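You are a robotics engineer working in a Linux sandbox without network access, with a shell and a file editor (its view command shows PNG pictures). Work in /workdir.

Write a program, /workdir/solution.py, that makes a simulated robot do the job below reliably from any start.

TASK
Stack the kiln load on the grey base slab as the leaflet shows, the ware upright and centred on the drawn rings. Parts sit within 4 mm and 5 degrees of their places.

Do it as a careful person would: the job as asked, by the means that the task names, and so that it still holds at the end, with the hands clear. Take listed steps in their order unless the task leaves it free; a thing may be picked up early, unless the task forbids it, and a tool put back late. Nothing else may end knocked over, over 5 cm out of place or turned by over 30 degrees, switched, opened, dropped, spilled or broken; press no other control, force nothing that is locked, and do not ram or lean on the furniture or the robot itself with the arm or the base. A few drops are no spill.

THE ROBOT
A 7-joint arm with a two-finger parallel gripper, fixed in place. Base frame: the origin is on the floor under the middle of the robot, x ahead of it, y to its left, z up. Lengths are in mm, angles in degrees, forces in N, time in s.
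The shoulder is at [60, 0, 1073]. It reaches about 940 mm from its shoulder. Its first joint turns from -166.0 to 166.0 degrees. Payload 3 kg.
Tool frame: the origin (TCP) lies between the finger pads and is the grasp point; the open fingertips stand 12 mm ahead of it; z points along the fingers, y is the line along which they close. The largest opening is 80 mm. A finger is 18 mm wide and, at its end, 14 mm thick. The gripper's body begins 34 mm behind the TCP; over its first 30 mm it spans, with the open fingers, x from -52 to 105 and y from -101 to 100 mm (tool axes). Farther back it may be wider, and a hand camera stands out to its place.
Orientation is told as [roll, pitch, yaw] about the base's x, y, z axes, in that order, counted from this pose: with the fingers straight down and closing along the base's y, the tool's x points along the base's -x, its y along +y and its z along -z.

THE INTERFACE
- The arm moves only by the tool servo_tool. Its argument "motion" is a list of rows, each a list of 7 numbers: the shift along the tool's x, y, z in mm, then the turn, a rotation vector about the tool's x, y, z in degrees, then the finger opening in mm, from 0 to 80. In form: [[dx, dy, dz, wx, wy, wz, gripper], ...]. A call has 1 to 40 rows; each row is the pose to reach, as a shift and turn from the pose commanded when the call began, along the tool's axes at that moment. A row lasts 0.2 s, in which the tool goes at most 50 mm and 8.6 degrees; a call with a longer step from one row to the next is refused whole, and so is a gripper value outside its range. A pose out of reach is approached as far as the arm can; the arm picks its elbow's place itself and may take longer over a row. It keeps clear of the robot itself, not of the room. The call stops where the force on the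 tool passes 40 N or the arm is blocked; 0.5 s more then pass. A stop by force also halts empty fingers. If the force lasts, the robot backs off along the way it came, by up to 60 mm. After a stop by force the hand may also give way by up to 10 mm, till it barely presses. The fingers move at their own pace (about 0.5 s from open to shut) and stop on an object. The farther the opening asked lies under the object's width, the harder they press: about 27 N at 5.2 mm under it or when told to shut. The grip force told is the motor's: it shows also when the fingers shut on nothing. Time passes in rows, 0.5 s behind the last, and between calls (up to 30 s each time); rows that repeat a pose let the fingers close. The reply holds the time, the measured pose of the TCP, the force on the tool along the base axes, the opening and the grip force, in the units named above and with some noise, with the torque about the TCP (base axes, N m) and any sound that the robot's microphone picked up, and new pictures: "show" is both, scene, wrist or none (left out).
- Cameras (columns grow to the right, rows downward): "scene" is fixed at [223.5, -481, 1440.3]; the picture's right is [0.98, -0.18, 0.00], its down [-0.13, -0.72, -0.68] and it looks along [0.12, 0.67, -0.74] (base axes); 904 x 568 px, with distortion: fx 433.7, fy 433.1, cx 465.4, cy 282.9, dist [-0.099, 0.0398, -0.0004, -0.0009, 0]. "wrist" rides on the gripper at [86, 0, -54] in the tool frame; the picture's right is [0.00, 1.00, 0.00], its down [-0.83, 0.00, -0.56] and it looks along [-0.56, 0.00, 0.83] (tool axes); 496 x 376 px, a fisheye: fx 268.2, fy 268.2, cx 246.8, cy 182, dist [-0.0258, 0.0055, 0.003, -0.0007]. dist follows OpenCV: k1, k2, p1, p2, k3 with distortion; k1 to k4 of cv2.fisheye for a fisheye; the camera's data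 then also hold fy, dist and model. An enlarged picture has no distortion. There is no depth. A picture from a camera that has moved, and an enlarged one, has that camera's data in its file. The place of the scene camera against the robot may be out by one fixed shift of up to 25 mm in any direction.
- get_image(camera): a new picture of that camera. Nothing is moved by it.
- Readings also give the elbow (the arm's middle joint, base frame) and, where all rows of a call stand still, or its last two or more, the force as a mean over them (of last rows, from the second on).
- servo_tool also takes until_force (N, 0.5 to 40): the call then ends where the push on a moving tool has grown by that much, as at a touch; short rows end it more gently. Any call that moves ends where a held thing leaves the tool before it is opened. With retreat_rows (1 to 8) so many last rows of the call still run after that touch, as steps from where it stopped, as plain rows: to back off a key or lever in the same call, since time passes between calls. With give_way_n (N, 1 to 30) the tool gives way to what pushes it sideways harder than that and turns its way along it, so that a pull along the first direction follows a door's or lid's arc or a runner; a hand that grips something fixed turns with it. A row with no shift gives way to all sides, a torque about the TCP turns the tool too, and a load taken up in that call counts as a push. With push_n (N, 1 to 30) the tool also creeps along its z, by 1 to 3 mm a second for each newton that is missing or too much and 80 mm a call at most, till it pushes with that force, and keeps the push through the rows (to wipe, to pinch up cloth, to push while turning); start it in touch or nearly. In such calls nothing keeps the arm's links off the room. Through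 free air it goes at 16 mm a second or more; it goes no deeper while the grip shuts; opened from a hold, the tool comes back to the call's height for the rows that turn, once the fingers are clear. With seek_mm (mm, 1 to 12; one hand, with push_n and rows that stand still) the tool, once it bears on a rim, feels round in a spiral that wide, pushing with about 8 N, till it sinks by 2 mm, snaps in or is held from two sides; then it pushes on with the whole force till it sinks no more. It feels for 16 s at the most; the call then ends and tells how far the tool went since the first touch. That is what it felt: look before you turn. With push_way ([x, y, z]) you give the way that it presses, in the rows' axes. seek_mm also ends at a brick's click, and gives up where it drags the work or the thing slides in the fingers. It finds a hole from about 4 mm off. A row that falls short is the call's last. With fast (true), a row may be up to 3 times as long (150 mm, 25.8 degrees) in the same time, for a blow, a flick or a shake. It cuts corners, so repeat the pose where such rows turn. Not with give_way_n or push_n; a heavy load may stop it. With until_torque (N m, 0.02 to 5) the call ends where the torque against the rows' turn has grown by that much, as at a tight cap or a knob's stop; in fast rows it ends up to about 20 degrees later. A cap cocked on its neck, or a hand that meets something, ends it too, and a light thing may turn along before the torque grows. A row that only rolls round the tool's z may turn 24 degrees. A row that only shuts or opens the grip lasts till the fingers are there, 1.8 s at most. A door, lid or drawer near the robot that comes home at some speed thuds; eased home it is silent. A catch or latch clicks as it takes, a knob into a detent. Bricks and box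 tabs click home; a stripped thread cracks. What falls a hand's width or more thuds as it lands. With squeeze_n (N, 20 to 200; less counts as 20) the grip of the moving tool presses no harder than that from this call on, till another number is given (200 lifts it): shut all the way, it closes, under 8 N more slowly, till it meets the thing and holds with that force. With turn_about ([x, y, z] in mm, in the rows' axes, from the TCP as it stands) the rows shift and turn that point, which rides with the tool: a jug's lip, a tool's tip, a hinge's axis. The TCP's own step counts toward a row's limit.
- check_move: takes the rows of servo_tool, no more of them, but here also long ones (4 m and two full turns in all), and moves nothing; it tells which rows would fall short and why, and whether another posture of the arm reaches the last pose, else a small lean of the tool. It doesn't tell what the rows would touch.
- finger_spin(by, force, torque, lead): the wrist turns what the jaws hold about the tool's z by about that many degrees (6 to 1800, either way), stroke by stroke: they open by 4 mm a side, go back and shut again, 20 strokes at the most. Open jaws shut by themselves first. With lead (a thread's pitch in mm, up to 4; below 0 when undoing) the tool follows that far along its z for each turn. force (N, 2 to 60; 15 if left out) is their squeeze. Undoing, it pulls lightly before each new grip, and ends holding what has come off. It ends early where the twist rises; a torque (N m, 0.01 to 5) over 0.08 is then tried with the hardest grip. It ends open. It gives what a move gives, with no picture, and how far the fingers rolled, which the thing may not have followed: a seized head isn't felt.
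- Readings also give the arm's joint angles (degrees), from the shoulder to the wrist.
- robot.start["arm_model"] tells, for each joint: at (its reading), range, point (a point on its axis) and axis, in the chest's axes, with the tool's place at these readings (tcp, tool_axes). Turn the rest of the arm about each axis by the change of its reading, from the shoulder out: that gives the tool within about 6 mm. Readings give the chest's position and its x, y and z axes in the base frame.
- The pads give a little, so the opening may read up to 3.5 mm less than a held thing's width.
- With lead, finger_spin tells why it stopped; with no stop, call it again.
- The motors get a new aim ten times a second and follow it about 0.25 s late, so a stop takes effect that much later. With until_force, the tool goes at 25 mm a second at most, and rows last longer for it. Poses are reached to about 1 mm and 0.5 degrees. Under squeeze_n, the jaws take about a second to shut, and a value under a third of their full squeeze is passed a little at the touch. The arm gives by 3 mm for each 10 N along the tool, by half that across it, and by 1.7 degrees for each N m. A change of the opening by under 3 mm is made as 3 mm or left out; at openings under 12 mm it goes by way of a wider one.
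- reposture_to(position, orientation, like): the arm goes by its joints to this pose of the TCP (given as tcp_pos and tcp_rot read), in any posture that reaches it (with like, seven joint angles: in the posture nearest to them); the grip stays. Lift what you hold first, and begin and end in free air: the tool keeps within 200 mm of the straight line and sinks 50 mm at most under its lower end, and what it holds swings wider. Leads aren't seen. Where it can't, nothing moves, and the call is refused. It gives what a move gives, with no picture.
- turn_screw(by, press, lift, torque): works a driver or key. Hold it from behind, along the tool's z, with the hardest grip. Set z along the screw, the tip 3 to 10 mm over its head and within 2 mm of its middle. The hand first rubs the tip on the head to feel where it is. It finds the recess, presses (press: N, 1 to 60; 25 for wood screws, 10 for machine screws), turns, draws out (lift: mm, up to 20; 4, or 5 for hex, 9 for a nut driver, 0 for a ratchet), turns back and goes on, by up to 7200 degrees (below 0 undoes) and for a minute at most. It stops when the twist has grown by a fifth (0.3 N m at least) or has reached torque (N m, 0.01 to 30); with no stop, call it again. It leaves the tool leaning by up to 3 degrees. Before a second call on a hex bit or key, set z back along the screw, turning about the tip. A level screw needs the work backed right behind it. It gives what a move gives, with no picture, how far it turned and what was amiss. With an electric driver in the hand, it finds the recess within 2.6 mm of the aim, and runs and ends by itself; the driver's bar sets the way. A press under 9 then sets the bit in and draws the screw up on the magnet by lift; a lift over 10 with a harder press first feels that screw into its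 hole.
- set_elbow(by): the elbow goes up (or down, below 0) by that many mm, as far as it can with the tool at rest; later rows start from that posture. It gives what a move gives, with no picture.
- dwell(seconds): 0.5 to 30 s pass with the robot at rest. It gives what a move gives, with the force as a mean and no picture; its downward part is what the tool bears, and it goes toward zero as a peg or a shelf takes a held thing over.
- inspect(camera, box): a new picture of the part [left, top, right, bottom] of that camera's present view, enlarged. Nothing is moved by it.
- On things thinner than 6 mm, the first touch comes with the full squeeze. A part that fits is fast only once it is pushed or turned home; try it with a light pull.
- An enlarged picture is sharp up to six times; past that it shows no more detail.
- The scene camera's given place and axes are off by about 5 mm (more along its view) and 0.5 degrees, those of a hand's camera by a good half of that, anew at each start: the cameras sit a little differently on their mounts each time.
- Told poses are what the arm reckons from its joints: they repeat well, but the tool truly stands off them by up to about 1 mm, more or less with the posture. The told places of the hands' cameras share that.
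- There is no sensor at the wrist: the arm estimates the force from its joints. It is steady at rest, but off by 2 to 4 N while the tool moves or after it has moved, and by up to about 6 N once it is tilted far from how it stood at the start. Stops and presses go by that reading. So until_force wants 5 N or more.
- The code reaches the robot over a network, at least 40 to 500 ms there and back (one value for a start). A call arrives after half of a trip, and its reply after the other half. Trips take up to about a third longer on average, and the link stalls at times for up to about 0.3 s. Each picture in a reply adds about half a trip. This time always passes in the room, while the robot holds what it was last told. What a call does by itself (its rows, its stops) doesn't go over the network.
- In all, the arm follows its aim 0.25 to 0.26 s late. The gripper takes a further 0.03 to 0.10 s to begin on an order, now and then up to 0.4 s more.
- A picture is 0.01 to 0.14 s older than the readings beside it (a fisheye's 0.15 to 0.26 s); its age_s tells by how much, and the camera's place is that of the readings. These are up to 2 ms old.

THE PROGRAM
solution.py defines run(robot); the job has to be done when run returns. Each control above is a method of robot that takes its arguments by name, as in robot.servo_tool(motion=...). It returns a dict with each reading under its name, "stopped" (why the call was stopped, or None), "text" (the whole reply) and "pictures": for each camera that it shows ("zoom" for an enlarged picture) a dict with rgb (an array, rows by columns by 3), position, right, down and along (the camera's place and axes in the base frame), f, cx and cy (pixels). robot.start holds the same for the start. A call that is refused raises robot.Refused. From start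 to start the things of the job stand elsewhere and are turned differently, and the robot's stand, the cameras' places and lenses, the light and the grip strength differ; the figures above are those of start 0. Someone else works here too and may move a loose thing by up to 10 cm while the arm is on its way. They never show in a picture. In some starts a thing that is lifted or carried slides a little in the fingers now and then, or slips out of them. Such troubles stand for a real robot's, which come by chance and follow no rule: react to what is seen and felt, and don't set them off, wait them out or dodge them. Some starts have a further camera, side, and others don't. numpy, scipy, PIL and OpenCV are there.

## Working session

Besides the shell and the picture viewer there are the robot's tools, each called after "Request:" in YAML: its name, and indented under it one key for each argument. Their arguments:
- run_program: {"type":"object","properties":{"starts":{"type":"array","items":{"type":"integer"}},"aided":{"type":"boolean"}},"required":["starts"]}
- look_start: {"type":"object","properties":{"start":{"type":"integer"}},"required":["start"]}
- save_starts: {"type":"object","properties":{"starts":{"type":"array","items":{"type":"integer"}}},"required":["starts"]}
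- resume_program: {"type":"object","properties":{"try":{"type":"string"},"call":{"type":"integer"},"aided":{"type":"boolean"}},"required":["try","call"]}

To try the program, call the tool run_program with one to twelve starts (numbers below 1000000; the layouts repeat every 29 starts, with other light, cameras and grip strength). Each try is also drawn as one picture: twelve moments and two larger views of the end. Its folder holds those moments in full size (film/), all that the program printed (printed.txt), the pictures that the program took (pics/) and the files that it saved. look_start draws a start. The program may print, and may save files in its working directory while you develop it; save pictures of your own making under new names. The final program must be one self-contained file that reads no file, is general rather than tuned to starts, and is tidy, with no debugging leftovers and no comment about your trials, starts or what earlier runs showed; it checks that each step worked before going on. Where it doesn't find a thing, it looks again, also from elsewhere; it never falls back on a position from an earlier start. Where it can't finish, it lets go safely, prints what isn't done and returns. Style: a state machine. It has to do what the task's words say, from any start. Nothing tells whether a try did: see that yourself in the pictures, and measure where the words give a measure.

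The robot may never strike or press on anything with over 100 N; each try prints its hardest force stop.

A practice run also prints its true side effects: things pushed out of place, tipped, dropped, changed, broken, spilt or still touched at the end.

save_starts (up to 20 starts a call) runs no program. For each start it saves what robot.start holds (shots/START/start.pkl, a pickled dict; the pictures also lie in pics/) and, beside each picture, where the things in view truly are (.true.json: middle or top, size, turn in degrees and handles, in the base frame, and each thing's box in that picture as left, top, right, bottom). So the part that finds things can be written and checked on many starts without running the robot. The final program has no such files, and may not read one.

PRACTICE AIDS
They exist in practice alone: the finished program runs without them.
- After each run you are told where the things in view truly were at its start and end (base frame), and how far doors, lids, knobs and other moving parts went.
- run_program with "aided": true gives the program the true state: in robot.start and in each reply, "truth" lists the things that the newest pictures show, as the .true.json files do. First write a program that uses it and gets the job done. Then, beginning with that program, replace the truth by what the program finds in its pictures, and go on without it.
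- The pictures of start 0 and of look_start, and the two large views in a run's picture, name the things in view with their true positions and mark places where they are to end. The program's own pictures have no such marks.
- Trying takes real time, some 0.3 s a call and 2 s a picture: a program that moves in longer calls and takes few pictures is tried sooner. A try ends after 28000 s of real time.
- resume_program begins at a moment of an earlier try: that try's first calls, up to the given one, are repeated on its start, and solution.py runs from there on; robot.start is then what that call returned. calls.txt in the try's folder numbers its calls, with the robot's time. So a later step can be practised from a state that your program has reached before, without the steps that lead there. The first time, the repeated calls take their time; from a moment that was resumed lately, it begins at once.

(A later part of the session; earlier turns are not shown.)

```bash
cd /workdir && cat src/c_vision.py src/d_finding.py
```

```text
# ---------------------------------------------------------------- pictures

# From log colours to lightness, redness and yellowness.
OPPONENT = np.array([[1 / 3, 1 / 3, 1 / 3], [1, -1, 0], [0.5, 0.5, -1]], np.float32)
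EDGE_WEIGHTS = np.array([1, 2.2, 1.6], np.float32)
FAINT_EDGE = 0.022
# Redness and yellowness of each surface against the grey of the slab, in light and in shade.
PAINTS = {"blue": ((-0.04, -0.22), (-0.12, -0.6)), "green": ((-0.07, 0.2), (-0.18, 0.75)),
          "yellow": ((0.05, 0.38), (0.2, 0.9)), "terracotta": ((0.3, 0.4), (0.52, 0.65)),
          "buff": ((0.02, 0.11), (0.16, 0.42)), "clay": ((0.09, 0.11), (0.14, 0.2)),
          "wood": ((0.16, 0.24), (0.28, 0.52)), "grey": ((-0.1, -0.14), (0.03, 0.03))}


def sample(image, pixels):
    flat = np.float32(pixels.reshape(-1, 2))
    padded = np.zeros((len(flat) // 1024 + 1, 1024, 2), np.float32)
    padded.reshape(-1, 2)[:len(flat)] = flat
    values = cv2.remap(image, padded, None, cv2.INTER_LINEAR, borderMode=cv2.BORDER_REPLICATE)
    return values.reshape(-1, *image.shape[2:])[:len(flat)].reshape(pixels.shape[:-1] + image.shape[2:])


def project(lens, camera, points):
    """Pixels of points for a plain or a fisheye lens."""
    local = (points - camera[:3, 3]) @ camera[:3, :3]
    if lens.get("model") == "fisheye":
        off_axis = np.hypot(local[..., 0], local[..., 1]) + 1e-9
        theta = np.minimum(np.arctan2(off_axis, local[..., 2]), 1.6)
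        scale = theta * np.polyval([*lens["dist"][::-1], 1], theta ** 2) / off_axis
    else:
        scale = 1 / np.maximum(local[..., 2], 1e-3)
    return local[..., :2] * scale[..., None] * [lens["f"], lens.get("fy", lens["f"])] + [lens["cx"], lens["cy"]]


class View:
    """A picture of the hand camera, with the pose and the opening of the hand that took it."""

    def __init__(self, picture, tool, opening, mount, grey):
        self.lens = {key: value for key, value in picture.items() if key != "rgb"}
        self.tool, self.grey = tool, grey
        self.camera = tool @ mount
        self.eye = self.camera[:3, 3]
        self.size = np.array(picture["rgb"].shape[1::-1])
        self.hand = [block.at(tool) for block in fingers(opening) + HAND_BODY[:1]]
        self.colours = cv2.GaussianBlur(np.log(picture["rgb"].astype(np.float32) + 10) @ OPPONENT.T, (0, 0), 0.8)
        dy, dx = np.gradient(self.colours * EDGE_WEIGHTS, axis=(0, 1))
        xx, yy, xy = (dx * dx).sum(2), (dy * dy).sum(2), (dx * dy).sum(2)
        self.grain = np.dstack([xx - yy, 2 * xy]) / (xx + yy + FAINT_EDGE ** 2)[..., None]

    def paints(self):
        """For each paint, a picture of how likely it is that a pixel shows it."""
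        tint, likeness = self.colours[..., 1:] - self.grey, {}
        for paint, ends in PAINTS.items():
            lit, shaded = np.float32(ends)
            share = np.clip((tint - lit) @ (shaded - lit) / np.square(shaded - lit).sum(), 0, 1)
            likeness[paint] = 1 / (np.square(tint - lit - share[..., None] * (shaded - lit)).sum(2) + 0.03 ** 2)
        best = np.max(list(likeness.values()), 0)
        return {paint: like / best for paint, like in likeness.items()}

    def project(self, points):
        return project(self.lens, self.camera, points)

    def pixels_per_mm(self, point):
        return self.lens["f"] / norm(point - self.eye)

    def sees(self, points, screens=()):
        pixels = self.project(points)
        seen = ((pixels > 3) & (pixels < self.size - 4)).all(1)
        if self.lens.get("model") == "fisheye":
            seen &= norm(pixels - self.size / 2, axis=1) < 0.55 * self.size[0]
        if seen.any():
            blocks, middle = (*self.hand, *screens), points.mean(0)
            ray, places = middle - self.eye, np.array([block.pose[:3, 3] for block in blocks]) - self.eye
            aside = norm(places - np.clip(places @ ray / (ray @ ray), 0, 1)[:, None] * ray, axis=1)
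            for block, gap in zip(blocks, aside - norm(points - middle, axis=1).max()):
                if gap < block.radius:
                    seen &= ~block.hides(self.eye, points)
        return seen

    def shows(self, points, screens, share):
        return self.pixels_per_mm(points.mean(0)) > 0.75 and self.sees(points, screens).mean() > share

    def trace(self, shape, pose, screens=()):
        """The visible contour of a part: points, their pixels, normals in the picture, which are drawn."""
        points, tangents, drawn = shape.contour(spot(inv(pose), self.eye))
        points, tangents = apply(pose, points), tangents @ pose[:3, :3].T
        seen = self.sees(points, screens)
        points, tangents = points[seen], tangents[seen]
        pixels = self.project(points)
        along = unit(self.project(points + 0.1 * tangents) - pixels)
        return points, pixels, along[:, ::-1] * [1, -1], drawn[seen]

    def nearest_edges(self, pixels, normals, drawn, reach, line_width=0):
        """How far along each normal an edge or a drawn line lies, and how clear it is (0 to 1).

        Dark red lines up to line_width pixels wide do not count as edges."""
        steps = np.arange(-np.ceil(reach) - 4.5, np.ceil(reach) + 4.6, 0.5)
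        cut = sample(self.colours, pixels[:, None] + steps[:, None] * normals[:, None]) * EDGE_WEIGHTS
        blank = ndimage.grey_closing(cut * [1, -1, 1], size=(1, int(2 * line_width) | 1, 1))[:, 4:-4]
        cut, steps = cut[:, 4:-4], steps[4:-4]
        edge = norm(blank[:, 6:-2] - blank[:, 2:-6], axis=2) / 2
        ridge = (cut[:, :-8] + cut[:, 8:] - 2 * cut[:, 4:-4]) @ [0.25, -0.15, 0]
        strength = np.where(drawn[:, None], np.maximum(ridge, 0), edge)
        steps = steps[4:-4]
        before, here, after = strength[:, :-2], strength[:, 1:-1], strength[:, 2:]
        merit = np.sqrt(here) * (here >= before) * (here > after) * np.exp(-0.5 * (steps[1:-1] / reach) ** 2)
        best = np.arange(len(pixels)), merit.argmax(1)
        before, here, after = before[best], here[best], after[best]
        fine = 0.25 * (before - after) / np.minimum(before - 2 * here + after, -1e-6)
        clear = (merit[best] > 0) * here ** 2 / (here ** 2 + FAINT_EDGE ** 2)
        return steps[1:-1][best[1]] + np.clip(fine, -0.25, 0.25), clear


# ---------------------------------------------------------------- fitting models to pictures

# How far a fit may stray from its first guess: shifts, then turns.
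FREE = (20, 20, 20, 20, 20, 20)
LEVEL = (20, 20, 0.5, 0.1, 0.1, 20)
STEADY = (4, 4, 4, 1.5, 1.5, 8)
SHAKY = (4, 4, 4, 8, 8, 8)
IN_FINGERS = (0.3, 0.1, 3, 0.2, 3, 0.2)
SLID_ASIDE = (3, 0.1, 3, 0.2, 3, 0.2)
NO_OFFSET = np.zeros((1, 3))


def edge_match(shape, pose, views, screens=(), offsets=NO_OFFSET):
    """How well the contour lies on edges (1 at best), for each offset of the pose."""
    total, count = np.zeros(len(offsets)), 0
    for view in views:
        points, _, normals, _ = view.trace(shape, pose, screens)
        doubled = np.stack([normals[:, 0] ** 2 - normals[:, 1] ** 2, 2 * normals.prod(1)], 1)
        total += (sample(view.grain, view.project(points + offsets[:, None])) * doubled).sum((1, 2))
        count += len(points)
    return total / max(count, 30)


def paint_match(shape, paint, pose, views, screens=(), offsets=NO_OFFSET):
    """How much of the part shows its paint (1 at best), for each offset of the pose."""
    total, count, core = np.zeros(len(offsets)), 0, apply(pose, shape.core)
    for view in views:
        points = core[view.sees(core, screens)]
        total += sample(view.paints[paint], view.project(points + offsets[:, None])).sum(1)
        count += len(points)
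    return total / max(count, len(core) / 4)


def refine(shape, pose, views, reaches=(3, 2, 1.2, 0.8), spread=FREE, frame=None, screens=()):
    """Pull the contour onto the edges that lie within each reach in turn.

    The spread holds along and about the axes of the frame, or of the base's axes through the part's middle."""
    axes = np.eye(6) if frame is None else np.kron(np.eye(2), frame[:3, :3])
    stiffness = axes @ np.diag(1 / np.square(spread)) @ axes.T
    strayed = np.zeros(6)
    for reach in reaches:
        middle = spot(pose, shape.middle) if frame is None else frame[:3, 3]
        rows, gaps, weights = [], [], []
        for view in views:
            points, pixels, normals, drawn = view.trace(shape, pose, screens)
            scale = view.pixels_per_mm(middle)
            line_width = min(2.4 * scale, 5.5) if shape is CONE_PACK else 0
            gap, clear = view.nearest_edges(pixels, normals, drawn, max(reach * scale, 1.5), line_width)
            slope = ((view.project(points[:, None] + 0.1 * np.eye(3)) - pixels[:, None])
                     * normals[:, None]).sum(2) * 10
            rows.append(np.hstack([slope, np.radians(np.cross(points - middle, slope))]) / scale)
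            gaps.append(gap / scale)
            weights.append(clear * min(1.0, scale / 2) ** 2)
        rows, gaps, weights = np.vstack(rows), np.concatenate(gaps), np.concatenate(weights)
        step = np.zeros(6)
        for _ in range(4):
            trust = weights / (1 + ((gaps - rows @ step) / (0.45 * reach)) ** 2)
            step = np.linalg.solve(rows.T * trust @ rows + stiffness,
                                   rows.T * trust @ gaps - stiffness @ strayed)
        pose, strayed = nudged(pose, step, middle), strayed + step
    return pose


def ring_votes(view, height):
    """A plan of the level plane at this height that is bright at the middles of drawn rings."""
    ray = view.camera[:3, :3] @ [*(view.size / 2 - [view.lens["cx"], view.lens["cy"]]) / view.lens["f"], 1]
    corner = view.eye + ray * (height - view.eye[2]) / ray[2] - [340, 340, 0]
    cells = corner + grid(np.arange(0, 680, 1.5), np.arange(0, 680, 1.5), [0])
    side = int(np.sqrt(len(cells)))
    pixels = view.project(cells)
    plan = sample(view.colours, pixels).reshape(side, side, 3) @ np.float32([-1, 1.5, 0])
    ridges = np.clip(plan - cv2.medianBlur(plan, 5), -0.03, 0.06)
    ridges *= ((pixels > 0) & (pixels < view.size - 1)).all(1).reshape(side, side)
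    radius = norm(grid(np.arange(-19, 20), np.arange(-19, 20)), axis=1).reshape(39, 39) * 1.5 - RING_RADIUS
    band, surround = np.exp(-0.5 * radius ** 2), np.exp(-0.5 * (radius / 2.5) ** 2)
    return cv2.filter2D(ridges, -1, np.float32(band / band.sum() - surround / surround.sum())), corner


def find_plates(view, heights):
    """The slab and the shelves in a view, by their three rings, as (shape, pose)."""
    pattern = np.array(list(RINGS.values()))
    guesses = []
    for height in heights:
        votes, corner = ring_votes(view, height)
        peaks = np.argwhere((votes == ndimage.maximum_filter(votes, 13)) & (votes > 0.002))
        peaks = peaks[np.argsort(-votes[tuple(peaks.T)])[:14]]
        for picks in itertools.permutations(peaks, 3):
            rings = corner[:2] + 1.5 * np.array(picks)
            if abs(norm(rings[1] - rings[0]) - norm(pattern[1] - pattern[0])) < 4:
                pose = turn(z=np.degrees(np.arctan2(*(rings[1] - rings[0])[::-1])))
                pose[:3, 3] = *(rings - pattern @ pose[:2, :2].T).mean(0), height
                if np.abs(pattern @ pose[:2, :2].T + pose[:2, 3] - rings).max() < 3:
                    guesses.append((min(votes[tuple(pick)] for pick in picks), pose))
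    plates = []
    for _, pose in sorted(guesses, key=lambda guess: -guess[0]):
        if all(norm(pose[:2, 3] - other[:2, 3]) > 100 for _, other in plates):
            pose = refine(SLAB, pose, [view], (3, 2, 1.5), (20, 20, 20, 0.1, 0.1, 20))
            if rings_seen(pose, [view]) > 0.4:
                slots, bridge = (sample(view.colours, view.project(apply(pose, points)))[:, 0]
                                 for points in (SLOT_MIDDLES, SLAB.core))
                plates.append((SHELF if slots.max() < np.median(bridge) - 0.3 else SLAB, pose))
    return plates


def rings_seen(pose, views, screens=()):
    """The share of a plate's rings that shows where the pose puts it."""
    found = []
    for view in views:
        _, pixels, normals, drawn = view.trace(SLAB, pose, screens)
        near = max(0.8, 0.7 * view.pixels_per_mm(pose[:3, 3]))
        gap, clear = view.nearest_edges(pixels, normals, drawn, 3 * near)
        found += list((np.abs(gap) < near) & (clear > 0.15))
    return np.sum(found) / max(len(found), 40)


def calibrate(views, slab):
    """The slab's pose and the camera's mount that agree best with views from several sides."""
    slabs = [slab] * len(views)
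    for reaches in ((5, 3, 2), (1.5, 0.8)):
        slabs = [refine(SLAB, pose, [view], reaches, (20, 20, 20, 0.3, 0.3, 20)) for pose, view in zip(slabs, views)]
    sights = []
    for pose, view in zip(slabs, views):
        if rings_seen(pose, [view]) > 0.4:
            points, pixels, normals, drawn = view.trace(SLAB, pose)
            gap, clear = view.nearest_edges(pixels, normals, drawn, 2)
            sights.append((view, apply(inv(pose), points), pixels + gap[:, None] * normals, normals * clear[:, None]))
    if len(sights) < 3:
        return None

    def unpack(x):
        return shift(*x[:3]) @ slab @ turn(z=x[3]), CAMERA_MOUNT @ shift(*x[4:7]) @ turn(*x[7:])

    def misfit(x):
        pose, mount = unpack(x)
        gaps = [((project(view.lens, view.tool @ mount, apply(pose, points)) - pixels) * normals).sum(1)
                for view, points, pixels, normals in sights]
        return np.concatenate(gaps + [np.tile(x[4:] / [3, 3, 3, 0.5, 0.5, 0.5], 30)])

    return unpack(least_squares(misfit, np.zeros(10), loss="soft_l1").x)


# ---------------------------------------------------------------- finding loose parts

UPRIGHT = [np.eye(4)]
LEANING = [turn(z=toward) @ turn(y=lean) for lean in (22, 42) for toward in range(0, 360, 45)]
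FALLEN = [turn(z=toward) @ turn(y=90) for toward in range(0, 360, 15)] + [turn(y=180)]
TILE = 24
CERTAIN, CONFIRMED, LIKELY, FAINT, ABSENT = 1.62, 1.45, 1.28, 0.9, 0.6


def floor_height(floors, points):
    """The height of the highest floor under each point."""
    heights = np.full(points.shape[:-1], min(floor.top for floor in floors))
    for floor in floors:
        local = np.abs((points[..., :2] - floor.pose[:2, 3]) @ floor.pose[:2, :2])
        over = (local[..., 0] < floor.half[0]) & (local[..., 1] < floor.half[1])
        heights = np.where(over, np.maximum(heights, floor.top), heights)
    return heights


def cone_contrast(poses, views, screens):
    """For poses of the cone pack, how clearly the pink cone is redder than the blue one; 1 at best."""
    contrasts = [np.zeros(len(poses))]
    for view in views:
        if view.sees(apply(poses[0], CONE_PACK.cones[1]), screens).all():
            pink, blue = (sample(view.colours, view.project(apply(poses, cone))).mean(1) for cone in CONE_PACK.cones[::2])
            contrasts.append(np.clip((pink - blue) @ [0, 2.5, 1.5], -1, 1))
    return np.sum(contrasts, 0) / max(len(contrasts) - 1, 1)


def match(shape, paint, pose, views, screens=()):
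    """How well contour and paint agree with the pictures; 2 at best."""
    painted = paint_match(shape, paint, pose, views, screens)[0]
    if shape is CONE_PACK:
        painted = 0.5 * painted + 0.6 * cone_contrast(pose[None], views, screens)[0]
    return edge_match(shape, pose, views, screens)[0] + painted


def face_front(pose, views, screens=()):
    """The cone pack's pose, turned about its axis so that the cones stand as pictured."""
    poses = pose @ np.array([turn(z=a) for a in range(0, 360, 6)])
    contrast = cone_contrast(poses, views, screens)
    likeliest = np.argsort(-contrast)[:12]
    return poses[max(likeliest, key=lambda k: contrast[k] / 3 + edge_match(CONE_PACK, poses[k], views, screens)[0])]


def painted_tiles(views, paints, cells, screens):
    """For each paint, the middles of the tiles in which the views agree that it shows."""
    seen = np.array([view.sees(cells, screens) for view in views])
    pixels = [view.project(cells) for view in views]
    for paint in paints:
        shown = np.array([sample(cv2.blur(view.paints[paint], (7, 7)), each) for view, each in zip(views, pixels)])
        hits = cells[(shown * seen).sum(0) > 0.65 * np.maximum(seen.sum(0), 1)]
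        yield paint, np.unique(np.round(hits[:, :2] / TILE), axis=0) * TILE


def best_in_tile(shape, paint, tile, attitude, views, floors):
    """The score and the pose of the part's likeliest resting place within a tile."""
    pose = shift(*tile) @ attitude @ shift(*-(shape.middle if tilt(attitude) > 60 else UP * 8))
    hull = apply(pose, shape.skin[::2])
    for step in (8, 2):
        offsets = grid(*[np.arange(-TILE / 2, TILE / 2 + 1, step)] * 2, [0])
        offsets[:, 2] = (floor_height(floors, hull + offsets[:, None]) - hull[:, 2]).max(1)
        base, offsets = shift(*offsets.mean(0)) @ pose, offsets - offsets.mean(0)
        scores = paint_match(shape, paint, base, views, (), offsets)
        if scores.max() < 0.6:
            return 0, pose
    scores += edge_match(shape.plain, base, views, (), offsets)
    return scores.max(), shift(*offsets[scores.argmax()]) @ base


def floor_gap(shape, pose, floors):
    hull = apply(pose, shape.skin)
    return (hull[:, 2] - floor_height(floors, hull)).min()


def doubt(shape, pose, floors):
    """How unlikely a pose is: parts mostly stand upright, and they neither float nor sink in."""
    return tilt(pose) / 900 + max(abs(floor_gap(shape, pose, floors)) - 3, 0) / 30


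def has_room(shape, pose, blocks):
    core = apply(pose, shape.core)
    return all((block.distance(core) < -1).mean() < 0.15 for block in blocks)


def resting_tilt(shape, pose):
    return min(shape.resting_tilts, key=lambda rest: abs(rest - tilt(pose)))


def settled(shape, pose, floors, within=9):
    """A pose close to one of rest, made just that, and set on the floor if it is just at it."""
    rest, axis = np.radians(resting_tilt(shape, pose)), pose[:3, 2]
    way = swing(axis, UP * np.cos(rest) + unit(axis * [1, 1, 0]) * np.sin(rest))
    if norm(way) > within:
        return pose
    pose = nudged(pose, np.r_[0, 0, 0, way], spot(pose, shape.middle))
    gap = floor_gap(shape, pose, floors)
    return shift(z=-gap) @ pose if abs(gap) < 2.5 else pose


def measure(thing, views, earlier_views, screens, floors):
    """A known thing's pose by new views, and how well they show it there."""
    shape, fits = thing.shape, []
    at_rest = abs(tilt(thing.pose) - resting_tilt(shape, thing.pose)) < 0.1
    likely = LEVEL if at_rest else SHAKY if len(views) + len(earlier_views) > 1 else STEADY
    near, far = (3, 2, 1.2, 0.8), (6, 4, 2.5, 1.2, 0.8)
    for reaches, spread, handicap in ((near, likely, 0), (far, likely, 0.04), (far, SHAKY, 0.12)):
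        pose = refine(shape, thing.pose, [*views, *earlier_views], reaches, spread, screens=screens)
        fits.append((match(shape, thing.colour, pose, views, screens) - handicap, settled(shape, pose, floors, 3.5)))
    return max(fits, key=lambda fit: fit[0])


def measure_held(thing, grip, view, screens):
    """A held thing's pose in the frame of the tool, and how well the view shows it there.

    Between the pads it can sink, swivel about the line along which they close, and less likely slide aside."""
    closing = view.tool[:3, 1]
    down = unit(closing * closing[2] - UP)
    frame = shift(*spot(view.tool, UP * 5))
    frame[:3, :3] = np.c_[np.cross(closing, down), closing, down]
    fits = []
    for aside, sunk, swivel in np.vstack([grid([0], [0, 4, 9, 15], [0]), grid([-10, -5, 5, 10], [0, 6], [0]),
                                          grid([0], [3], [-42, -26, -14, -6, 6, 14, 26, 42])]):
        guess = nudged(view.tool @ grip, np.r_[frame[:3, :3] @ [aside, 0, sunk], closing * swivel], frame[:3, 3])
        for reaches in ((1.2, 0.8), (4, 2.5, 1.5, 0.8)):
            pose = refine(thing.shape, guess, [view], reaches, SLID_ASIDE if aside else IN_FINGERS, frame, screens)
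            distance, degrees = difference(view.tool @ grip, pose, thing.shape)
            handicap = min((distance + degrees) / 100, 0.2) + (0.14 if aside else 0)
            fits.append((match(thing.shape, thing.colour, pose, [view], screens) - handicap, inv(view.tool) @ pose))
    return max(fits, key=lambda fit: fit[0])


def find_loose(views, wanted, cells, floors, screens, thorough):
    """Things of the wanted (shape, paint) kinds near the cells, as (score, thing), the likeliest first.

    Only a thorough search takes in fallen things."""
    guesses = []
    cells = cells * [1, 1, 0] + UP * (floor_height(floors, cells) + 9)[:, None]
    for paint, tiles in painted_tiles(views, {paint for _, paint in wanted}, cells, screens):
        for tile in tiles:
            ground = np.array([*tile, floor_height(floors, tile)])
            watching = [view for view in views if view.sees(ground + UP * [[0], [30]]).any()]
            at_edge = np.ptp(floor_height(floors, circle(*ground, TILE, 8)[0])) > 0
            attitudes = UPRIGHT + LEANING * bool(thorough or at_edge) + FALLEN * thorough
            for shape, attitude in itertools.product({kind for kind, colour in wanted if colour == paint}, attitudes):
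                score, pose = best_in_tile(shape, paint, tile, attitude, watching, floors)
                if score > 1 and has_room(shape, pose, screens):
                    guesses.append((score - tilt(pose) / 900, shape, paint, pose))
    tried, fits = [], []
    for _, shape, paint, pose in sorted(guesses, key=lambda guess: -guess[0]):
        middle = spot(pose, shape.middle)
        if sum(kind is shape and norm(other - middle) < 30 for kind, other in tried) < 5:
            tried.append((shape, middle))
            pose = refine(shape.plain, pose, views, (5, 3, 2, 1.2), screens=screens)
            if shape is CONE_PACK:
                pose = face_front(pose, views, screens)
            pose = refine(shape, pose, views, (2, 1.2, 0.8), screens=screens)
            fits.append((match(shape, paint, pose, views, screens) - doubt(shape, pose, floors),
                         Thing(shape, paint, pose)))
    wanted, taken = list(wanted), list(screens)
    for score, thing in sorted(fits, key=lambda fit: -fit[0]):
        if score > LIKELY and thing.kind in wanted and has_room(thing.shape, thing.pose, taken):
            wanted.remove(thing.kind)
            taken += thing.blocks
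            yield score, thing
```

```bash
cd /workdir && cat src/e_arm.py src/f_room.py
```

```text
# ---------------------------------------------------------------- the arm

SHOULDER = np.array([60.0, 0.0, 1073.0])
UPPER_ARM, FOREARM, WRIST_OFFSET, HAND_LENGTH = 326.6, 392.8, 88.0, 207.0
LONGEST_STRETCH = 716.0
FINGERS_DOWN = turn(y=180)
SOFT_GRIP, FULL_GRIP, TOUCH = 20, 200, 7
SLOW = 10


class Trouble(Exception):
    """A step did not go as planned."""


def wrist_of(tools):
    """With the arm in one plane: the wrist as seen from the shoulder, and the way from it to the hand's axis."""
    z = tools[..., :3, 2]
    hub = tools[..., :3, 3] - HAND_LENGTH * z - SHOULDER
    offset = unit(hub - (hub * z).sum(-1, keepdims=True) * z)
    return hub - WRIST_OFFSET * offset, offset


def posture(tools):
    """The wrist's distance from the shoulder, the roll of the arm's plane from the vertical,
    the bend of the wrist and the twist of the last joint."""
    x, y, z = (tools[..., :3, k] for k in range(3))
    wrist, offset = wrist_of(tools)
    stretch = norm(wrist, axis=-1)
    droop = np.arccos(np.clip((stretch ** 2 + FOREARM ** 2 - UPPER_ARM ** 2) / (2 * stretch * FOREARM), -1, 1))
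    bend = np.degrees(np.arctan2((wrist * offset).sum(-1), (wrist * z).sum(-1)) - droop) - 12.1
    twist = np.degrees(np.arctan2((offset * y).sum(-1), -(offset * x).sum(-1)))
    return stretch, angle(np.cross(offset, z), np.cross(UP, wrist + WRIST_OFFSET * offset)), bend, wrap(twist + 45) - 45


def wrist_frames(tools):
    """The poses of the wrist, with y along the forearm and z along the sixth joint."""
    (wrist, offset), bend = wrist_of(tools), np.radians(posture(tools)[2])[:, None]
    forearm, axis = np.cos(bend) * tools[:, :3, 2] + np.sin(bend) * offset, np.cross(offset, tools[:, :3, 2])
    frames = tools.copy()
    frames[:, :3] = np.stack([np.cross(forearm, axis), forearm, axis, SHOULDER + wrist], -1)
    return frames


def strain(tools):
    """A cost of awkward postures, infinite for poses out of reach."""
    stretch, roll, bend, twist = posture(tools)
    cost = (np.maximum(stretch - 690, 0) / 8 + np.maximum(-bend, 0) / 12 + np.maximum(roll - 20, 0) / 15
            + np.maximum(np.abs(twist + 45) - 125, 0) / 15)
    possible = (stretch < LONGEST_STRETCH) & (stretch > 215) & (np.abs(twist + 45) < 155) & (roll < 100) & (bend > -27)
    return np.where(possible, cost, np.inf)


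def bearing(point):
    return np.degrees(np.arctan2(point[1] - SHOULDER[1], point[0] - SHOULDER[0]))


def straight(start, end, step=45.0, turn_step=8.0):
    """Poses along a straight line after its start; the hand turns the way that its last joint allows."""
    leans, twists = [], []
    for pose in (start, end):
        leans.append(swing(-UP, pose[:3, 2]))
        neutral = bearing(pose[:3, 3]) - posture(pose)[3]
        twists.append(neutral + wrap(heading(turn(*-leans[-1]) @ pose @ FINGERS_DOWN) - neutral))
    way, lean, twist = end[:3, 3] - start[:3, 3], leans[1] - leans[0], twists[1] - twists[0]
    count = int(max(norm(way) / step, (np.hypot(norm(lean), twist) * 1.05) / turn_step)) + 1
    return [shift(*(start[:3, 3] + share * way)) @ turn(*(leans[0] + share * lean))
            @ turn(z=twists[0] + share * twist) @ FINGERS_DOWN for share in np.arange(1, count + 1) / count]


def within_reach(pose):
    """The pose, drawn toward the shoulder as far as the arm needs."""
    for _ in range(3):
        excess = posture(pose)[0] - LONGEST_STRETCH
        if excess > 0:
            pose = shift(*unit((SHOULDER - pose[:3, 3]) * [1, 1, 0]) * (excess + 0.2)) @ pose
    return pose


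def backed_off(tools, distance):
    """The tools, raised as steeply as an open hand can leave what stands between its fingers."""
    closing = tools[..., :3, 1]
    moved = tools.copy()
    moved[..., :3, 3] += distance * unit(UP - closing * closing[..., 2:])
    return moved


class Arm:
    """The robot's controls in terms of poses in the base frame."""

    def __init__(self, robot):
        self.robot = robot
        self.lens = robot.get_image(camera="wrist")["pictures"]["wrist"]
        self.mount, self.grey = CAMERA_MOUNT, np.zeros(2)
        self.opening = 80.0
        self.heard_fall = False
        self.note(robot.start)

    def note(self, reply):
        self.reply = reply
        self.gap = reply["finger_gap"]
        self.heard_fall |= "thud" in reply["text"]
        self.pose = shift(*reply["tcp_pos"])
        self.pose[:3, :3] = Rotation.from_euler("xyz", reply["tcp_rot"], degrees=True).as_matrix()
        self.pose = self.pose @ FINGERS_DOWN

    def path(self, poses, step, turn_step=8.4):
        return [pose for a, b in zip([self.pose] + poses, poses) for pose in straight(a, b, step, turn_step)]

    def rows(self, poses):
        steps = inv(self.pose) @ np.array(poses)
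        return np.c_[steps[:, :3, 3], turn_vector(steps), np.full(len(steps), self.opening)].tolist()

    def follow(self, poses, step=49, **options):
        """Go through the poses. Tells why the arm stopped short, or None."""
        while poses:
            poses = self.path(poses, step)
            turned = np.maximum.accumulate(norm(turn_vector(inv(self.pose) @ np.array(poses[:40])), axis=1))
            count = int((turned < 170).sum())
            self.note(self.robot.servo_tool(motion=self.rows(poses[:count]), **options))
            if self.reply["stopped"] or difference(self.pose, poses[count - 1])[0] > 12:
                return self.reply["stopped"] or "out of reach"
            poses = poses[count:]
        return None

    def go(self, poses, step=49, **options):
        """Go through the poses and come to rest at the last."""
        why = self.follow(poses + poses[-1:], step, **options)
        if why:
            raise Trouble(f"the arm stopped short ({why})")

    def settle(self, pose):
        """Go to a pose close by, and take out most of the error that is left."""
        for _ in range(3):
            error, size = inv(self.pose) @ pose, max(difference(self.pose, pose))
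            if size > 0.7:
                share = 1 if size > 2 else 0.65
                self.go([self.pose @ shift(*share * error[:3, 3]) @ turn(*share * turn_vector(error))], SLOW)

    def back_off(self, distance):
        self.go([within_reach(backed_off(self.pose, distance))], SLOW)

    def ease_to(self, pose):
        """Go to the pose, ever more slowly, but stop at a touch. Tells whether there was one."""
        left = [difference(self.pose, pose)[0]]
        while left[-1] > 0:
            left.append(left[-1] - np.clip(left[-1] / 4, 1, 4))
        way = unit(self.pose[:3, 3] - pose[:3, 3])
        return bool(self.follow([shift(*way * max(each, 0)) @ pose for each in left[1:]] + [pose], until_force=TOUCH))

    def set_fingers(self, opening, **options):
        self.opening = float(np.clip(opening, 0, 80))
        self.follow([self.pose] * 2, **options)

    def shut_fingers(self, width):
        """Close on a thing softly and in small steps, so that one finger neither strikes nor jams it."""
        steps = [*np.arange(self.opening, width - 3, -3.1)[1:], 0]
        self.opening = 0.0
        self.note(self.robot.servo_tool(motion=[[0] * 6 + [float(step)] for step in steps], squeeze_n=SOFT_GRIP))

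    def can_reach(self, poses):
        return "every row is in reach" in self.robot.check_move(motion=self.rows(self.path(poses, 200, 40)))["text"]

    def raise_elbow(self):
        """Undo the sideways drift of the elbow; the tool stays where it is."""
        if 35 < abs(self.reply["joint angles"][2]) < 90:
            self.note(self.robot.set_elbow(by=200))

    def reposture(self, like):
        self.note(self.robot.reposture_to(position=self.reply["tcp_pos"], orientation=self.reply["tcp_rot"],
                                          like=[float(joint) for joint in like]))

    def view(self, picture):
        return View(picture, self.pose, self.gap, self.mount, self.grey)

    def wide_view(self):
        return self.view(self.robot.get_image(camera="wrist")["pictures"]["wrist"])

    def close_view(self, points, margin):
        """An enlarged picture round the points."""
        camera = self.pose @ self.mount
        size = np.array(self.lens["rgb"].shape[1::-1])
        pixels = project(self.lens, camera, np.atleast_2d(points))
        low, high = pixels.min(0), pixels.max(0)
        half = (high - low).max() / 2 + margin * self.lens["f"] / norm(np.atleast_2d(points).mean(0) - camera[:3, 3])
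        half = np.clip(half, 42, size[1] / 2 - 1)
        middle = np.clip((low + high) / 2, half, size - half)
        box = [round(value) for value in (*(middle - half), *(middle + half))]
        return self.view(self.robot.inspect(camera="wrist", box=box)["pictures"]["zoom"])


# ---------------------------------------------------------------- clearance

# All in the frame of the slab, which is fixed to the board.
BOARD_TOP, BENCH_TOP = -22.0, -34.0
BOARD = Block([-420, -210, BENCH_TOP], [420, 120, BOARD_TOP])
BENCH = Block([-1000, -260, BENCH_TOP - 40], [420, 500, BENCH_TOP])
BATTENS = [Block([x - 6, -40, BOARD_TOP], [x + 6, 100, -6]) for x in (-372, -258, 258, 372)]
LEAFLET_ZONE = Block([-340, 0, 0], [300, 200, 350], shift(0, 125, BENCH_TOP) @ turn(x=-19))
CABINET_ZONE = Block([-900, -1200, -300], [-130, -510, 220])
UNSEEN_ZONE = Block([-560, -270, BENCH_TOP], [450, 130, BOARD_TOP + 100])
PEG_TOPS = np.vstack([circle(x, y, 10, 6, 6)[0] for x, y in PEGS.values()])
AMPLE, FAR = 22.0, 30.0
RAMP = 2  # rise over run


class Room:
    """The bench and the things on it."""

    def __init__(self, slab, things=(), all_seen=False):
        self.slab, self.things, self.all_seen = slab, list(things), all_seen

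    def follow_board(self, drift, measured):
        """Move the slab along with the board, and the things that have not just been measured."""
        if norm(drift[:2]) > 1.5:
            self.slab = shift(*drift[:2]) @ self.slab
            for thing in self.things:
                if thing not in measured:
                    thing.pose = shift(*drift[:2]) @ thing.pose

    def floors(self, without=()):
        """The surfaces that things can stand on."""
        return ([block.at(self.slab) for block in (BOARD, BENCH, *SLAB.blocks)]
                + [thing.blocks[0] for thing in self.things if thing.shape is SHELF and thing not in without])

    def ware(self, without=()):
        return [thing for thing in self.things if thing.shape is not SHELF and thing not in without]

    def screens(self, without=()):
        """The blocks that can hide something from the camera."""
        return ([block for thing in self.ware(without) for block in thing.blocks]
                + [Block(1 - floor.half, floor.half - 1, floor.pose) for floor in self.floors(without)])

    def clearance(self, bodies, without, floor_factor=1):
        """How near bodies, given as (poses, blocks, skin), come to an obstacle at each of their poses.

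        A gap to a floor counts floor_factor times."""
        zones = (LEAFLET_ZONE, CABINET_ZONE) if self.all_seen else (LEAFLET_ZONE, CABINET_ZONE, UNSEEN_ZONE)
        walls = [(floor, floor_factor) for floor in self.floors(without) + [bar.at(self.slab) for bar in BATTENS]]
        walls += [(zone.at(self.slab), 1) for zone in zones]
        points = np.vstack([apply(self.slab, PEG_TOPS)]
                           + [apply(thing.pose, thing.shape.skin) for thing in self.ware(without)])
        gaps = np.full(len(bodies[0][0]), FAR)
        for (poses, blocks, skin), first in itertools.product(bodies, range(0, len(gaps), 40)):
            batch, gap = poses[first:first + 40], gaps[first:first + 40]
            moved = apply(batch, skin)
            lowest, low, high = moved[..., 2].min(0), moved.min((0, 1)) - FAR, moved.max((0, 1)) + FAR
            for wall, factor in walls:
                close = lowest < wall.top + FAR / factor
                if close.any() and wall.distance((low + high) / 2) < norm(high - low) / 2:
                    np.minimum(gap, wall.distance(moved[:, close]).min(1) * factor, out=gap)
            near = apply(inv(batch), points[((points > low) & (points < high)).all(1)])
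            for block in blocks if near.size else ():
                np.minimum(gap, block.distance(near).min(1), out=gap)
        return gaps

    def hand_clearance(self, tools, opening, without=(), floor_factor=1):
        bodies = (tools, *hand(round(opening))), (wrist_frames(tools), WRIST, WRIST_SKIN)
        return self.clearance(bodies, without, floor_factor)

    def load_clearance(self, tools, thing, grip):
        return self.clearance([(tools @ grip, thing.shape.blocks, thing.shape.skin)], (thing,))

    def route(self, start, end, opening, thing=None, grip=None):
        """A way between two tool poses that keeps well clear. A held thing is carried no higher than need be."""
        def gaps(tools):
            gap = self.hand_clearance(tools, opening, (thing,))
            return np.minimum(gap, self.load_clearance(tools, thing, grip)) if thing else gap

        ends = np.array([start, end])
        needed = gaps(ends) - 2
        tools = np.array([start, *straight(start, end, 16, 4.2)])
        blocked = np.arange(1, len(tools) - 1)
        while len(blocked):
            if tools[:, 2, 3].max() > ends[:, 2, 3].max() + 400:
                raise Trouble("there is no clear way")
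            tools[blocked] = [within_reach(tool) for tool in tools[blocked]]
            travel = norm(tools[blocked, None, :3, 3] - ends[:, :3, 3], axis=2)
            blocked = blocked[gaps(tools[blocked]) < np.minimum((needed + 0.5 * travel).min(1), AMPLE)]
            tools[blocked, 2, 3] += 10
        heights = np.minimum(np.maximum.accumulate(tools[:, 2, 3]), np.maximum.accumulate(tools[::-1, 2, 3])[::-1])
        apart = norm(tools[:, None, :2, 3] - tools[:, :2, 3], axis=2)
        tools[:, 2, 3] = (heights - (RAMP if thing else 0) * np.maximum(apart - 20, 0)).max(1)
        poses = [within_reach(tool) for tool in (*tools[:-1:2], tools[-1])]
        return [pose for pose in poses if min(max(difference(pose, each)) for each in ends) > 1] + [end]

    def viewpoint(self, target, distance, opening, yaw=0.0, lean=10.0):
        """The free tool pose nearest to the wish that has the target in the middle of the picture."""
        options = grid(np.arange(-180, 180, 15), np.arange(-10, 41, 10), distance + np.array([0, 40, 80, 160]))
        tools = np.array([shift(*target) @ turn(z=heading(self.slab) + 90 + a) @ turn(y=b) @ FINGERS_DOWN
                          @ shift(*-spot(CAMERA_MOUNT, UP * far)) for a, b, far in options])
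        cost = (strain(tools) + np.abs(wrap(options[:, 0] - yaw)) / 20 + np.abs(options[:, 1] - lean) / 12
                + (options[:, 2] - distance) / 40)
        for tool in tools[np.argsort(cost)[:np.isfinite(cost).sum()]]:
            if self.hand_clearance(tool[None], opening)[0] > AMPLE:
                return tool
        raise Trouble("there is no place to look from")
```

```bash
cd /workdir && cat src/g_planning.py
```

```text
# ---------------------------------------------------------------- choosing grips

HOVER = 70
DEAR, DEAREST, REGRIP_COST = 9, 25, 3
LEANS = (0, 8, 15, 22, 30, 38, 45, 53, 60, 68, 75, 90, 100, 110, 120, 135, 150)


@dataclass
class Move:
    """How a thing is to be taken to a goal."""
    thing: Thing
    goal: np.ndarray
    grip: np.ndarray  # the thing's pose in the frame of the tool
    width: float
    cost: float
    askew: float  # how far the fingers turn a lying thing on the spot as they shut
    mishaps: int = 0

    @property
    def opening(self):
        return opening_for(self.thing, self.width, self.askew)

    @property
    def pick(self):
        return slewed(self.thing.pose @ inv(self.grip), self.askew)

    @property
    def place(self):
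        return self.goal @ inv(self.grip)


def opening_for(thing, width, askew):
    return min(width + thing.shape.finger_room + abs(askew) / 2, 80)


def slewed(tools, degrees):
    """The tools, turned about the vertical through their TCPs."""
    turned = turn(z=degrees) @ tools
    turned[..., 3] = tools[..., 3]
    return turned


def posture_cost(tools):
    slope = angle(tools[..., :3, 2], -UP)
    return np.maximum(strain(tools), strain(backed_off(tools, HOVER))) + np.where(slope < 95, slope / 30, np.inf)


def access_cost(room, thing, tools, opening):
    """For each tool pose, the cost of coming down to it with an open hand; infinite where it cannot."""
    cost = posture_cost(tools)
    gaps = np.full(len(tools), 14.0)
    for distance in (0, 12, 25, 45, HOVER):
        open_ = np.isfinite(cost) & (gaps > 3)
        if open_.any():
            gap = room.hand_clearance(backed_off(tools[open_], distance), opening, (thing,), floor_factor=4)
            gaps[open_] = np.minimum(gaps[open_], gap)
    return cost + np.where(gaps > 3, (14 - gaps) ** 2 / 16, np.inf)


def twist_between(a, b):
    return np.abs(posture(a)[3] - posture(b)[3])


@functools.cache
def grip_families(shape):
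    """Sets of grips that differ only in their azimuth: their costs, widths, and tool poses in the part's frame."""
    families = []
    for (rank, (touch, depth, width)), lean, side in itertools.product(enumerate(shape.holds), LEANS, (1, -1)):
        tools = np.array([shift(*touch) @ turn(z=a) @ turn(y=side * lean) @ FINGERS_DOWN @ shift(z=-depth)
                          for a in shape.azimuths])
        skin = apply(inv(tools[0]), shape.skin)
        if (lean or side > 0) and min(block.distance(skin).min() for block in HAND_BODY + HAND_REST) > 2:
            eye = spot(tools[0] @ CAMERA_MOUNT, np.zeros(3))
            poor_view = np.clip((angle(eye - touch, UP) - 68) / 10, 0, 2) * (1 if shape.fragile else 2 * shape.has_front)
            cost = lean / 40 + rank / 2 + norm(touch[:2]) / 15 + (4 if width < 20 else 0) + poor_view
            families.append((cost, width, tools))
    return [np.array(column) for column in zip(*families)]


def direct_moves(room, thing, goal, askew=0):
    """Moves whose grip serves both to pick the thing up and to set it down at the goal, the cheapest first."""
    costs, widths, families = grip_families(thing.shape)
    least = costs + sum(posture_cost(tools).min(1) for tools in (slewed(thing.pose @ families, askew), goal @ families))
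    ready = []
    for k in np.argsort(least)[:(least < DEAREST).sum()]:
        while ready and ready[0].cost <= least[k]:
            yield ready.pop(0)
        cost, width, tools = costs[k], widths[k], families[k]
        picks, places, opening = slewed(thing.pose @ tools, askew), goal @ tools, opening_for(thing, width, askew)
        pick_cost = cost + access_cost(room, thing, picks, opening)
        if pick_cost.min() < DEAREST:
            totals = pick_cost[:, None] + access_cost(room, thing, places, opening - 4)
            totals += twist_between(picks[:, None], places) / 120
            if thing.shape.has_front:
                totals[~np.eye(len(tools), dtype=bool)] = np.inf
            for pick in np.argsort(totals.min(1))[:12:3]:
                place, grip = totals[pick].argmin(), inv(tools[pick])
                ready.append(Move(thing, places[place] @ grip, grip, width, totals[pick, place], askew))
            ready = sorted((move for move in ready if move.cost < DEAREST), key=lambda move: move.cost)
    yield from ready


def replan_place(room, move, tool):
    """Turn the goal about its axis to suit a grip that has changed. Tells whether the hand fits there."""
    spins = (0,) if move.thing.shape.has_front else range(0, 360, 5)
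    goals = move.goal @ np.array([turn(z=spin) for spin in spins])
    places = goals @ inv(move.grip)
    cost = access_cost(room, move.thing, places, move.opening - 4) + twist_between(tool, places) / 120
    cost[1:] += 1
    if np.isfinite(cost.min()):
        move.goal = goals[cost.argmin()]
    return np.isfinite(cost.min())


def parking_spots(room, thing, away_from=SHOULDER):
    """A few free spots on the board, well apart, the roomiest and handiest first."""
    spots = apply(room.slab, grid(np.arange(-380, 341, 20), np.arange(-165, -104, 20), [BOARD_TOP]))
    others = np.vstack([apply(room.slab, SLAB.skin)]
                       + [apply(each.pose, each.shape.skin) for each in room.things if each is not thing])
    space = np.minimum(norm(spots[:, None, :2] - others[:, :2], axis=2).min(1), norm(spots - away_from, axis=1) / 2.5)
    merit = (np.minimum(space, 60) * 3 + np.minimum(space, 110) - norm(spots - thing.middle, axis=1) / 25
             - np.abs(norm(spots[:, :2] - SHOULDER[:2], axis=1) - 500) / 6)
    chosen = []
    for each in spots[np.argsort(-merit)]:
        if len(chosen) < 5 and all(norm(each - other) > 55 for other in chosen):
            chosen.append(each)
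    return chosen


def standing_at(room, shape, point):
    return [shift(*point - UP * shape.skin[:, 2].min()) @ turn(z=heading(room.slab) + a)
            for a in ((0, 90, 180, 270) if shape.has_front else (0,))]


def lying_at(room, shape, point):
    poses = [turn(z=heading(room.slab) + a) @ turn(y=sorted({*shape.resting_tilts, 90})[1]) @ shift(*-shape.middle)
             for a in (90, -90, 45, 135, 0, 180, -45, -135)]
    return [shift(*point - UP * apply(pose, shape.skin)[:, 2].min()) @ pose for pose in poses]


def is_free(room, thing, pose):
    hull = apply(pose, thing.shape.skin)
    others = [block for other in room.things if other is not thing for block in other.blocks]
    return min(block.distance(hull).min() for block in others + [SLAB.blocks[0].at(room.slab)]) > 8


def onward_cost(room, thing, start, goals):
    """The cost of taking the thing to one of the goals, supposing that it is at the start."""
    true_pose, thing.pose = thing.pose, start
    costs = [move.cost for goal in goals for move in itertools.islice(direct_moves(room, thing, goal), 1)]
    thing.pose = true_pose
    return min(costs, default=np.inf)


def detours(room, thing, goal, later, askew=0):
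    """Moves to places from which the thing can go on to its goal, in the later room; the cheapest first.

    A fallen thing may have to be laid down the right way round before it can be stood up."""
    moves = []
    for point in parking_spots(room, thing):
        standing = standing_at(room, thing.shape, point)
        for place in standing + (lying_at(room, thing.shape, point) if tilt(thing.pose) > 60 else []):
            if max(difference(place, thing.pose, thing.shape)) < 20 or not is_free(room, thing, place):
                continue
            there = list(itertools.islice(direct_moves(room, thing, place, askew), 3))
            if there:
                onward = onward_cost(later, thing, place, [goal])
                if tilt(place) > 60:
                    onward = min(onward, onward_cost(room, thing, place, standing) + 2 * REGRIP_COST)
                for move in there:
                    move.cost += onward + REGRIP_COST * (1 + thing.detours)
                moves += [move for move in there if np.isfinite(move.cost)]
        if any(move.cost < DEAR + REGRIP_COST for move in moves):
            break
    return sorted(moves, key=lambda move: move.cost)


def askew_detours(room, thing, goal):
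    """Detours for a lying thing that the fingers cannot meet squarely."""
    for askew in (20, -20, 35, -35) if tilt(thing.pose) > 60 else ():
        yield from detours(room, thing, goal, room, askew)


# ---------------------------------------------------------------- progress

PLACED, TOLERATED = (2.8, 3.5), (3.9, 4.9)


class Load:
    """The leaflet's steps, held against what is in the room."""

    def __init__(self, room):
        self.room, self.steps = room, leaflet()

    def place(self, step):
        return self.room.slab @ step.place

    def part(self, step):
        """The thing that is at the step's place, however well it sits there."""
        return next((thing for thing in self.room.things
                     if thing.kind == step.kind and difference(thing.pose, self.place(step))[0] < 22), None)

    def stacked(self):
        return list(filter(None, map(self.part, self.steps)))

    def loose(self, kind=None):
        stacked = self.stacked()
        return [thing for thing in self.room.things if thing not in stacked and kind in (None, thing.kind)]

    def missing(self):
        """The kinds of parts whose whereabouts are not known."""
        kinds = Counter(step.kind for step in self.steps) - Counter(thing.kind for thing in self.room.things)
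        return list(kinds.elements())

    def closed_steps(self):
        """The steps whose parts lie under a shelf or carry another part."""
        begun = [step for step in self.steps if self.part(step)]
        top = max((self.steps.index(step) for step in begun if step.shape is SHELF), default=0)
        top += top > 0 and begun[-1].shape is not SHELF
        return self.steps[:top] + [under for step in begun for under in step.rests_on if self.part(under)]

    def next_step(self):
        closed = self.closed_steps()
        return next((step for step in self.steps
                     if step not in closed and not self.done(step, PLACED if step.tries < 3 else TOLERATED)), None)

    def goal(self, step, slack=0.6):
        """The step's place, moved along with the parts that carry it but for some slack."""
        offsets = [self.part(under).pose[:2, 3] - self.place(under)[:2, 3] for under in step.rests_on
                   if self.part(under)]
        offset = np.mean(offsets or [np.zeros(2)], 0)
        return shift(*unit(offset) * max(norm(offset) - slack, 0)) @ self.place(step)

    def done(self, step, limits=TOLERATED):
        thing = self.part(step)
        return bool(thing) and all(np.less(difference(thing.pose, target, step.shape), limits).all()
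                                   for target in (self.place(step), self.goal(step, 0)))

    def room_before(self, step, thing):
        """The room as it will be when this thing is wanted for this step."""
        turn_of = self.steps.index(step)
        to_come = {each.kind for each in self.steps[turn_of:]} - {step.kind}
        return Room(self.room.slab, [Thing(*each.kind, self.place(each)) for each in self.steps[:turn_of]]
                    + [other for other in self.loose() if other is thing or other.kind in to_come], True)


class Planner:
    """Chooses the next move."""

    def __init__(self, load, can_reach):
        self.load, self.room, self.can_reach = load, load.room, can_reach
        self.cornered = []  # (step, thing, cost) for things that the stack will make hard to get at
        self.failed_picks = []

    def look_ahead(self):
        load, self.cornered = self.load, []
        for thing in load.loose():
            step = [step for step in load.steps if step.kind == thing.kind][-1]
            if thing.shape is not SHELF and norm(thing.middle - self.room.slab[:3, 3]) < 300:
                cost = onward_cost(load.room_before(step, thing), thing, thing.pose, [load.place(step)])
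                if cost > DEAR:
                    self.cornered.append((step, thing, cost))

    def next_move(self, step):
        return self.early_move() or self.step_move(step) or self.clearing_move(step)

    def still_cornered(self):
        return [entry for entry in self.cornered if entry[1] in self.load.loose() and not entry[1].detours]

    def early_move(self):
        """A move that takes a cornered thing to a better place while that is still easy."""
        for step, thing, cost in self.still_cornered():
            later = self.load.room_before(step, thing)
            move = self.first_possible(detours(self.room, thing, self.load.place(step), later))
            if move and move.cost < min(cost, 1.5 * DEAR) + REGRIP_COST:
                return move
        return None

    def step_move(self, step):
        """A move toward the step's place: of the thing that is there, else rather of one that hems in another."""
        goal, things = self.load.goal(step), self.load.loose(step.kind)
        on_stack = [thing for thing in things if norm(thing.middle[:2] - goal[:2, 3]) < 45]
        things = list(filter(None, [self.load.part(step)])) or on_stack or things
        hemming = [thing for thing in things if any(other is not thing and thing.blocks[0].distance(other.middle) < 50
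                                                    for _, other, _ in self.still_cornered())]
        return self.cheapest_move(hemming, goal) or self.cheapest_move(things, goal)

    def cheapest_move(self, things, goal):
        """The cheapest way to bring one of the things to the goal, if need be with a change of grip."""
        room = self.room
        moves = [self.first_possible(heapq.merge(*(direct_moves(room, thing, goal) for thing in things),
                                                 key=lambda move: move.cost))]
        if moves[0] is None or moves[0].cost > DEAR:
            moves += [self.first_possible(detours(room, thing, goal, room)) for thing in things]
        if not any(moves):
            moves += [self.first_possible(askew_detours(room, thing, goal)) for thing in things]
        return min(filter(None, moves), key=lambda move: move.cost, default=None)

    def clearing_move(self, step):
        """A move that takes away a loose thing that bars the step."""
        room, goal = self.room, self.load.goal(step)
        others = sorted(self.load.loose(), key=lambda other: other.shape is SHELF)
        for other, thing in itertools.product(others, self.load.loose(step.kind)):
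            gap = min(other.blocks[0].distance(place) for place in (thing.middle, goal[:3, 3]))
            if gap < 150 and other is not thing:
                cleared = Room(room.slab, [each for each in room.things if each is not other], True)
                if (any(direct_moves(cleared, thing, goal)) or detours(cleared, thing, goal, cleared)
                        or any(askew_detours(cleared, thing, goal))):
                    move = self.first_possible(move for place in self.free_places(other, thing.middle)
                                               for move in direct_moves(room, other, place))
                    if move:
                        return move
        return None

    def free_places(self, thing, away_from=SHOULDER):
        """Places at which a thing can be set aside upright. A shelf can also lie on the other."""
        room = self.room
        return ([shift(z=SHELF.thickness) @ other.pose for other in self.load.loose(thing.kind)
                 if other is not thing and other.shape is SHELF]
                + [place for point in parking_spots(room, thing, away_from)
                   for place in standing_at(room, thing.shape, point) if is_free(room, thing, place)])

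    def first_possible(self, moves):
        for move in moves:
            failures = sum(np.less(difference(move.pick, pick), (8, 25)).all() for pick in self.failed_picks)
            ends = [backed_off(move.pick, HOVER), move.pick, backed_off(move.place, HOVER), move.place]
            if failures < 2 and self.can_reach(ends):
                return move
        return None
```

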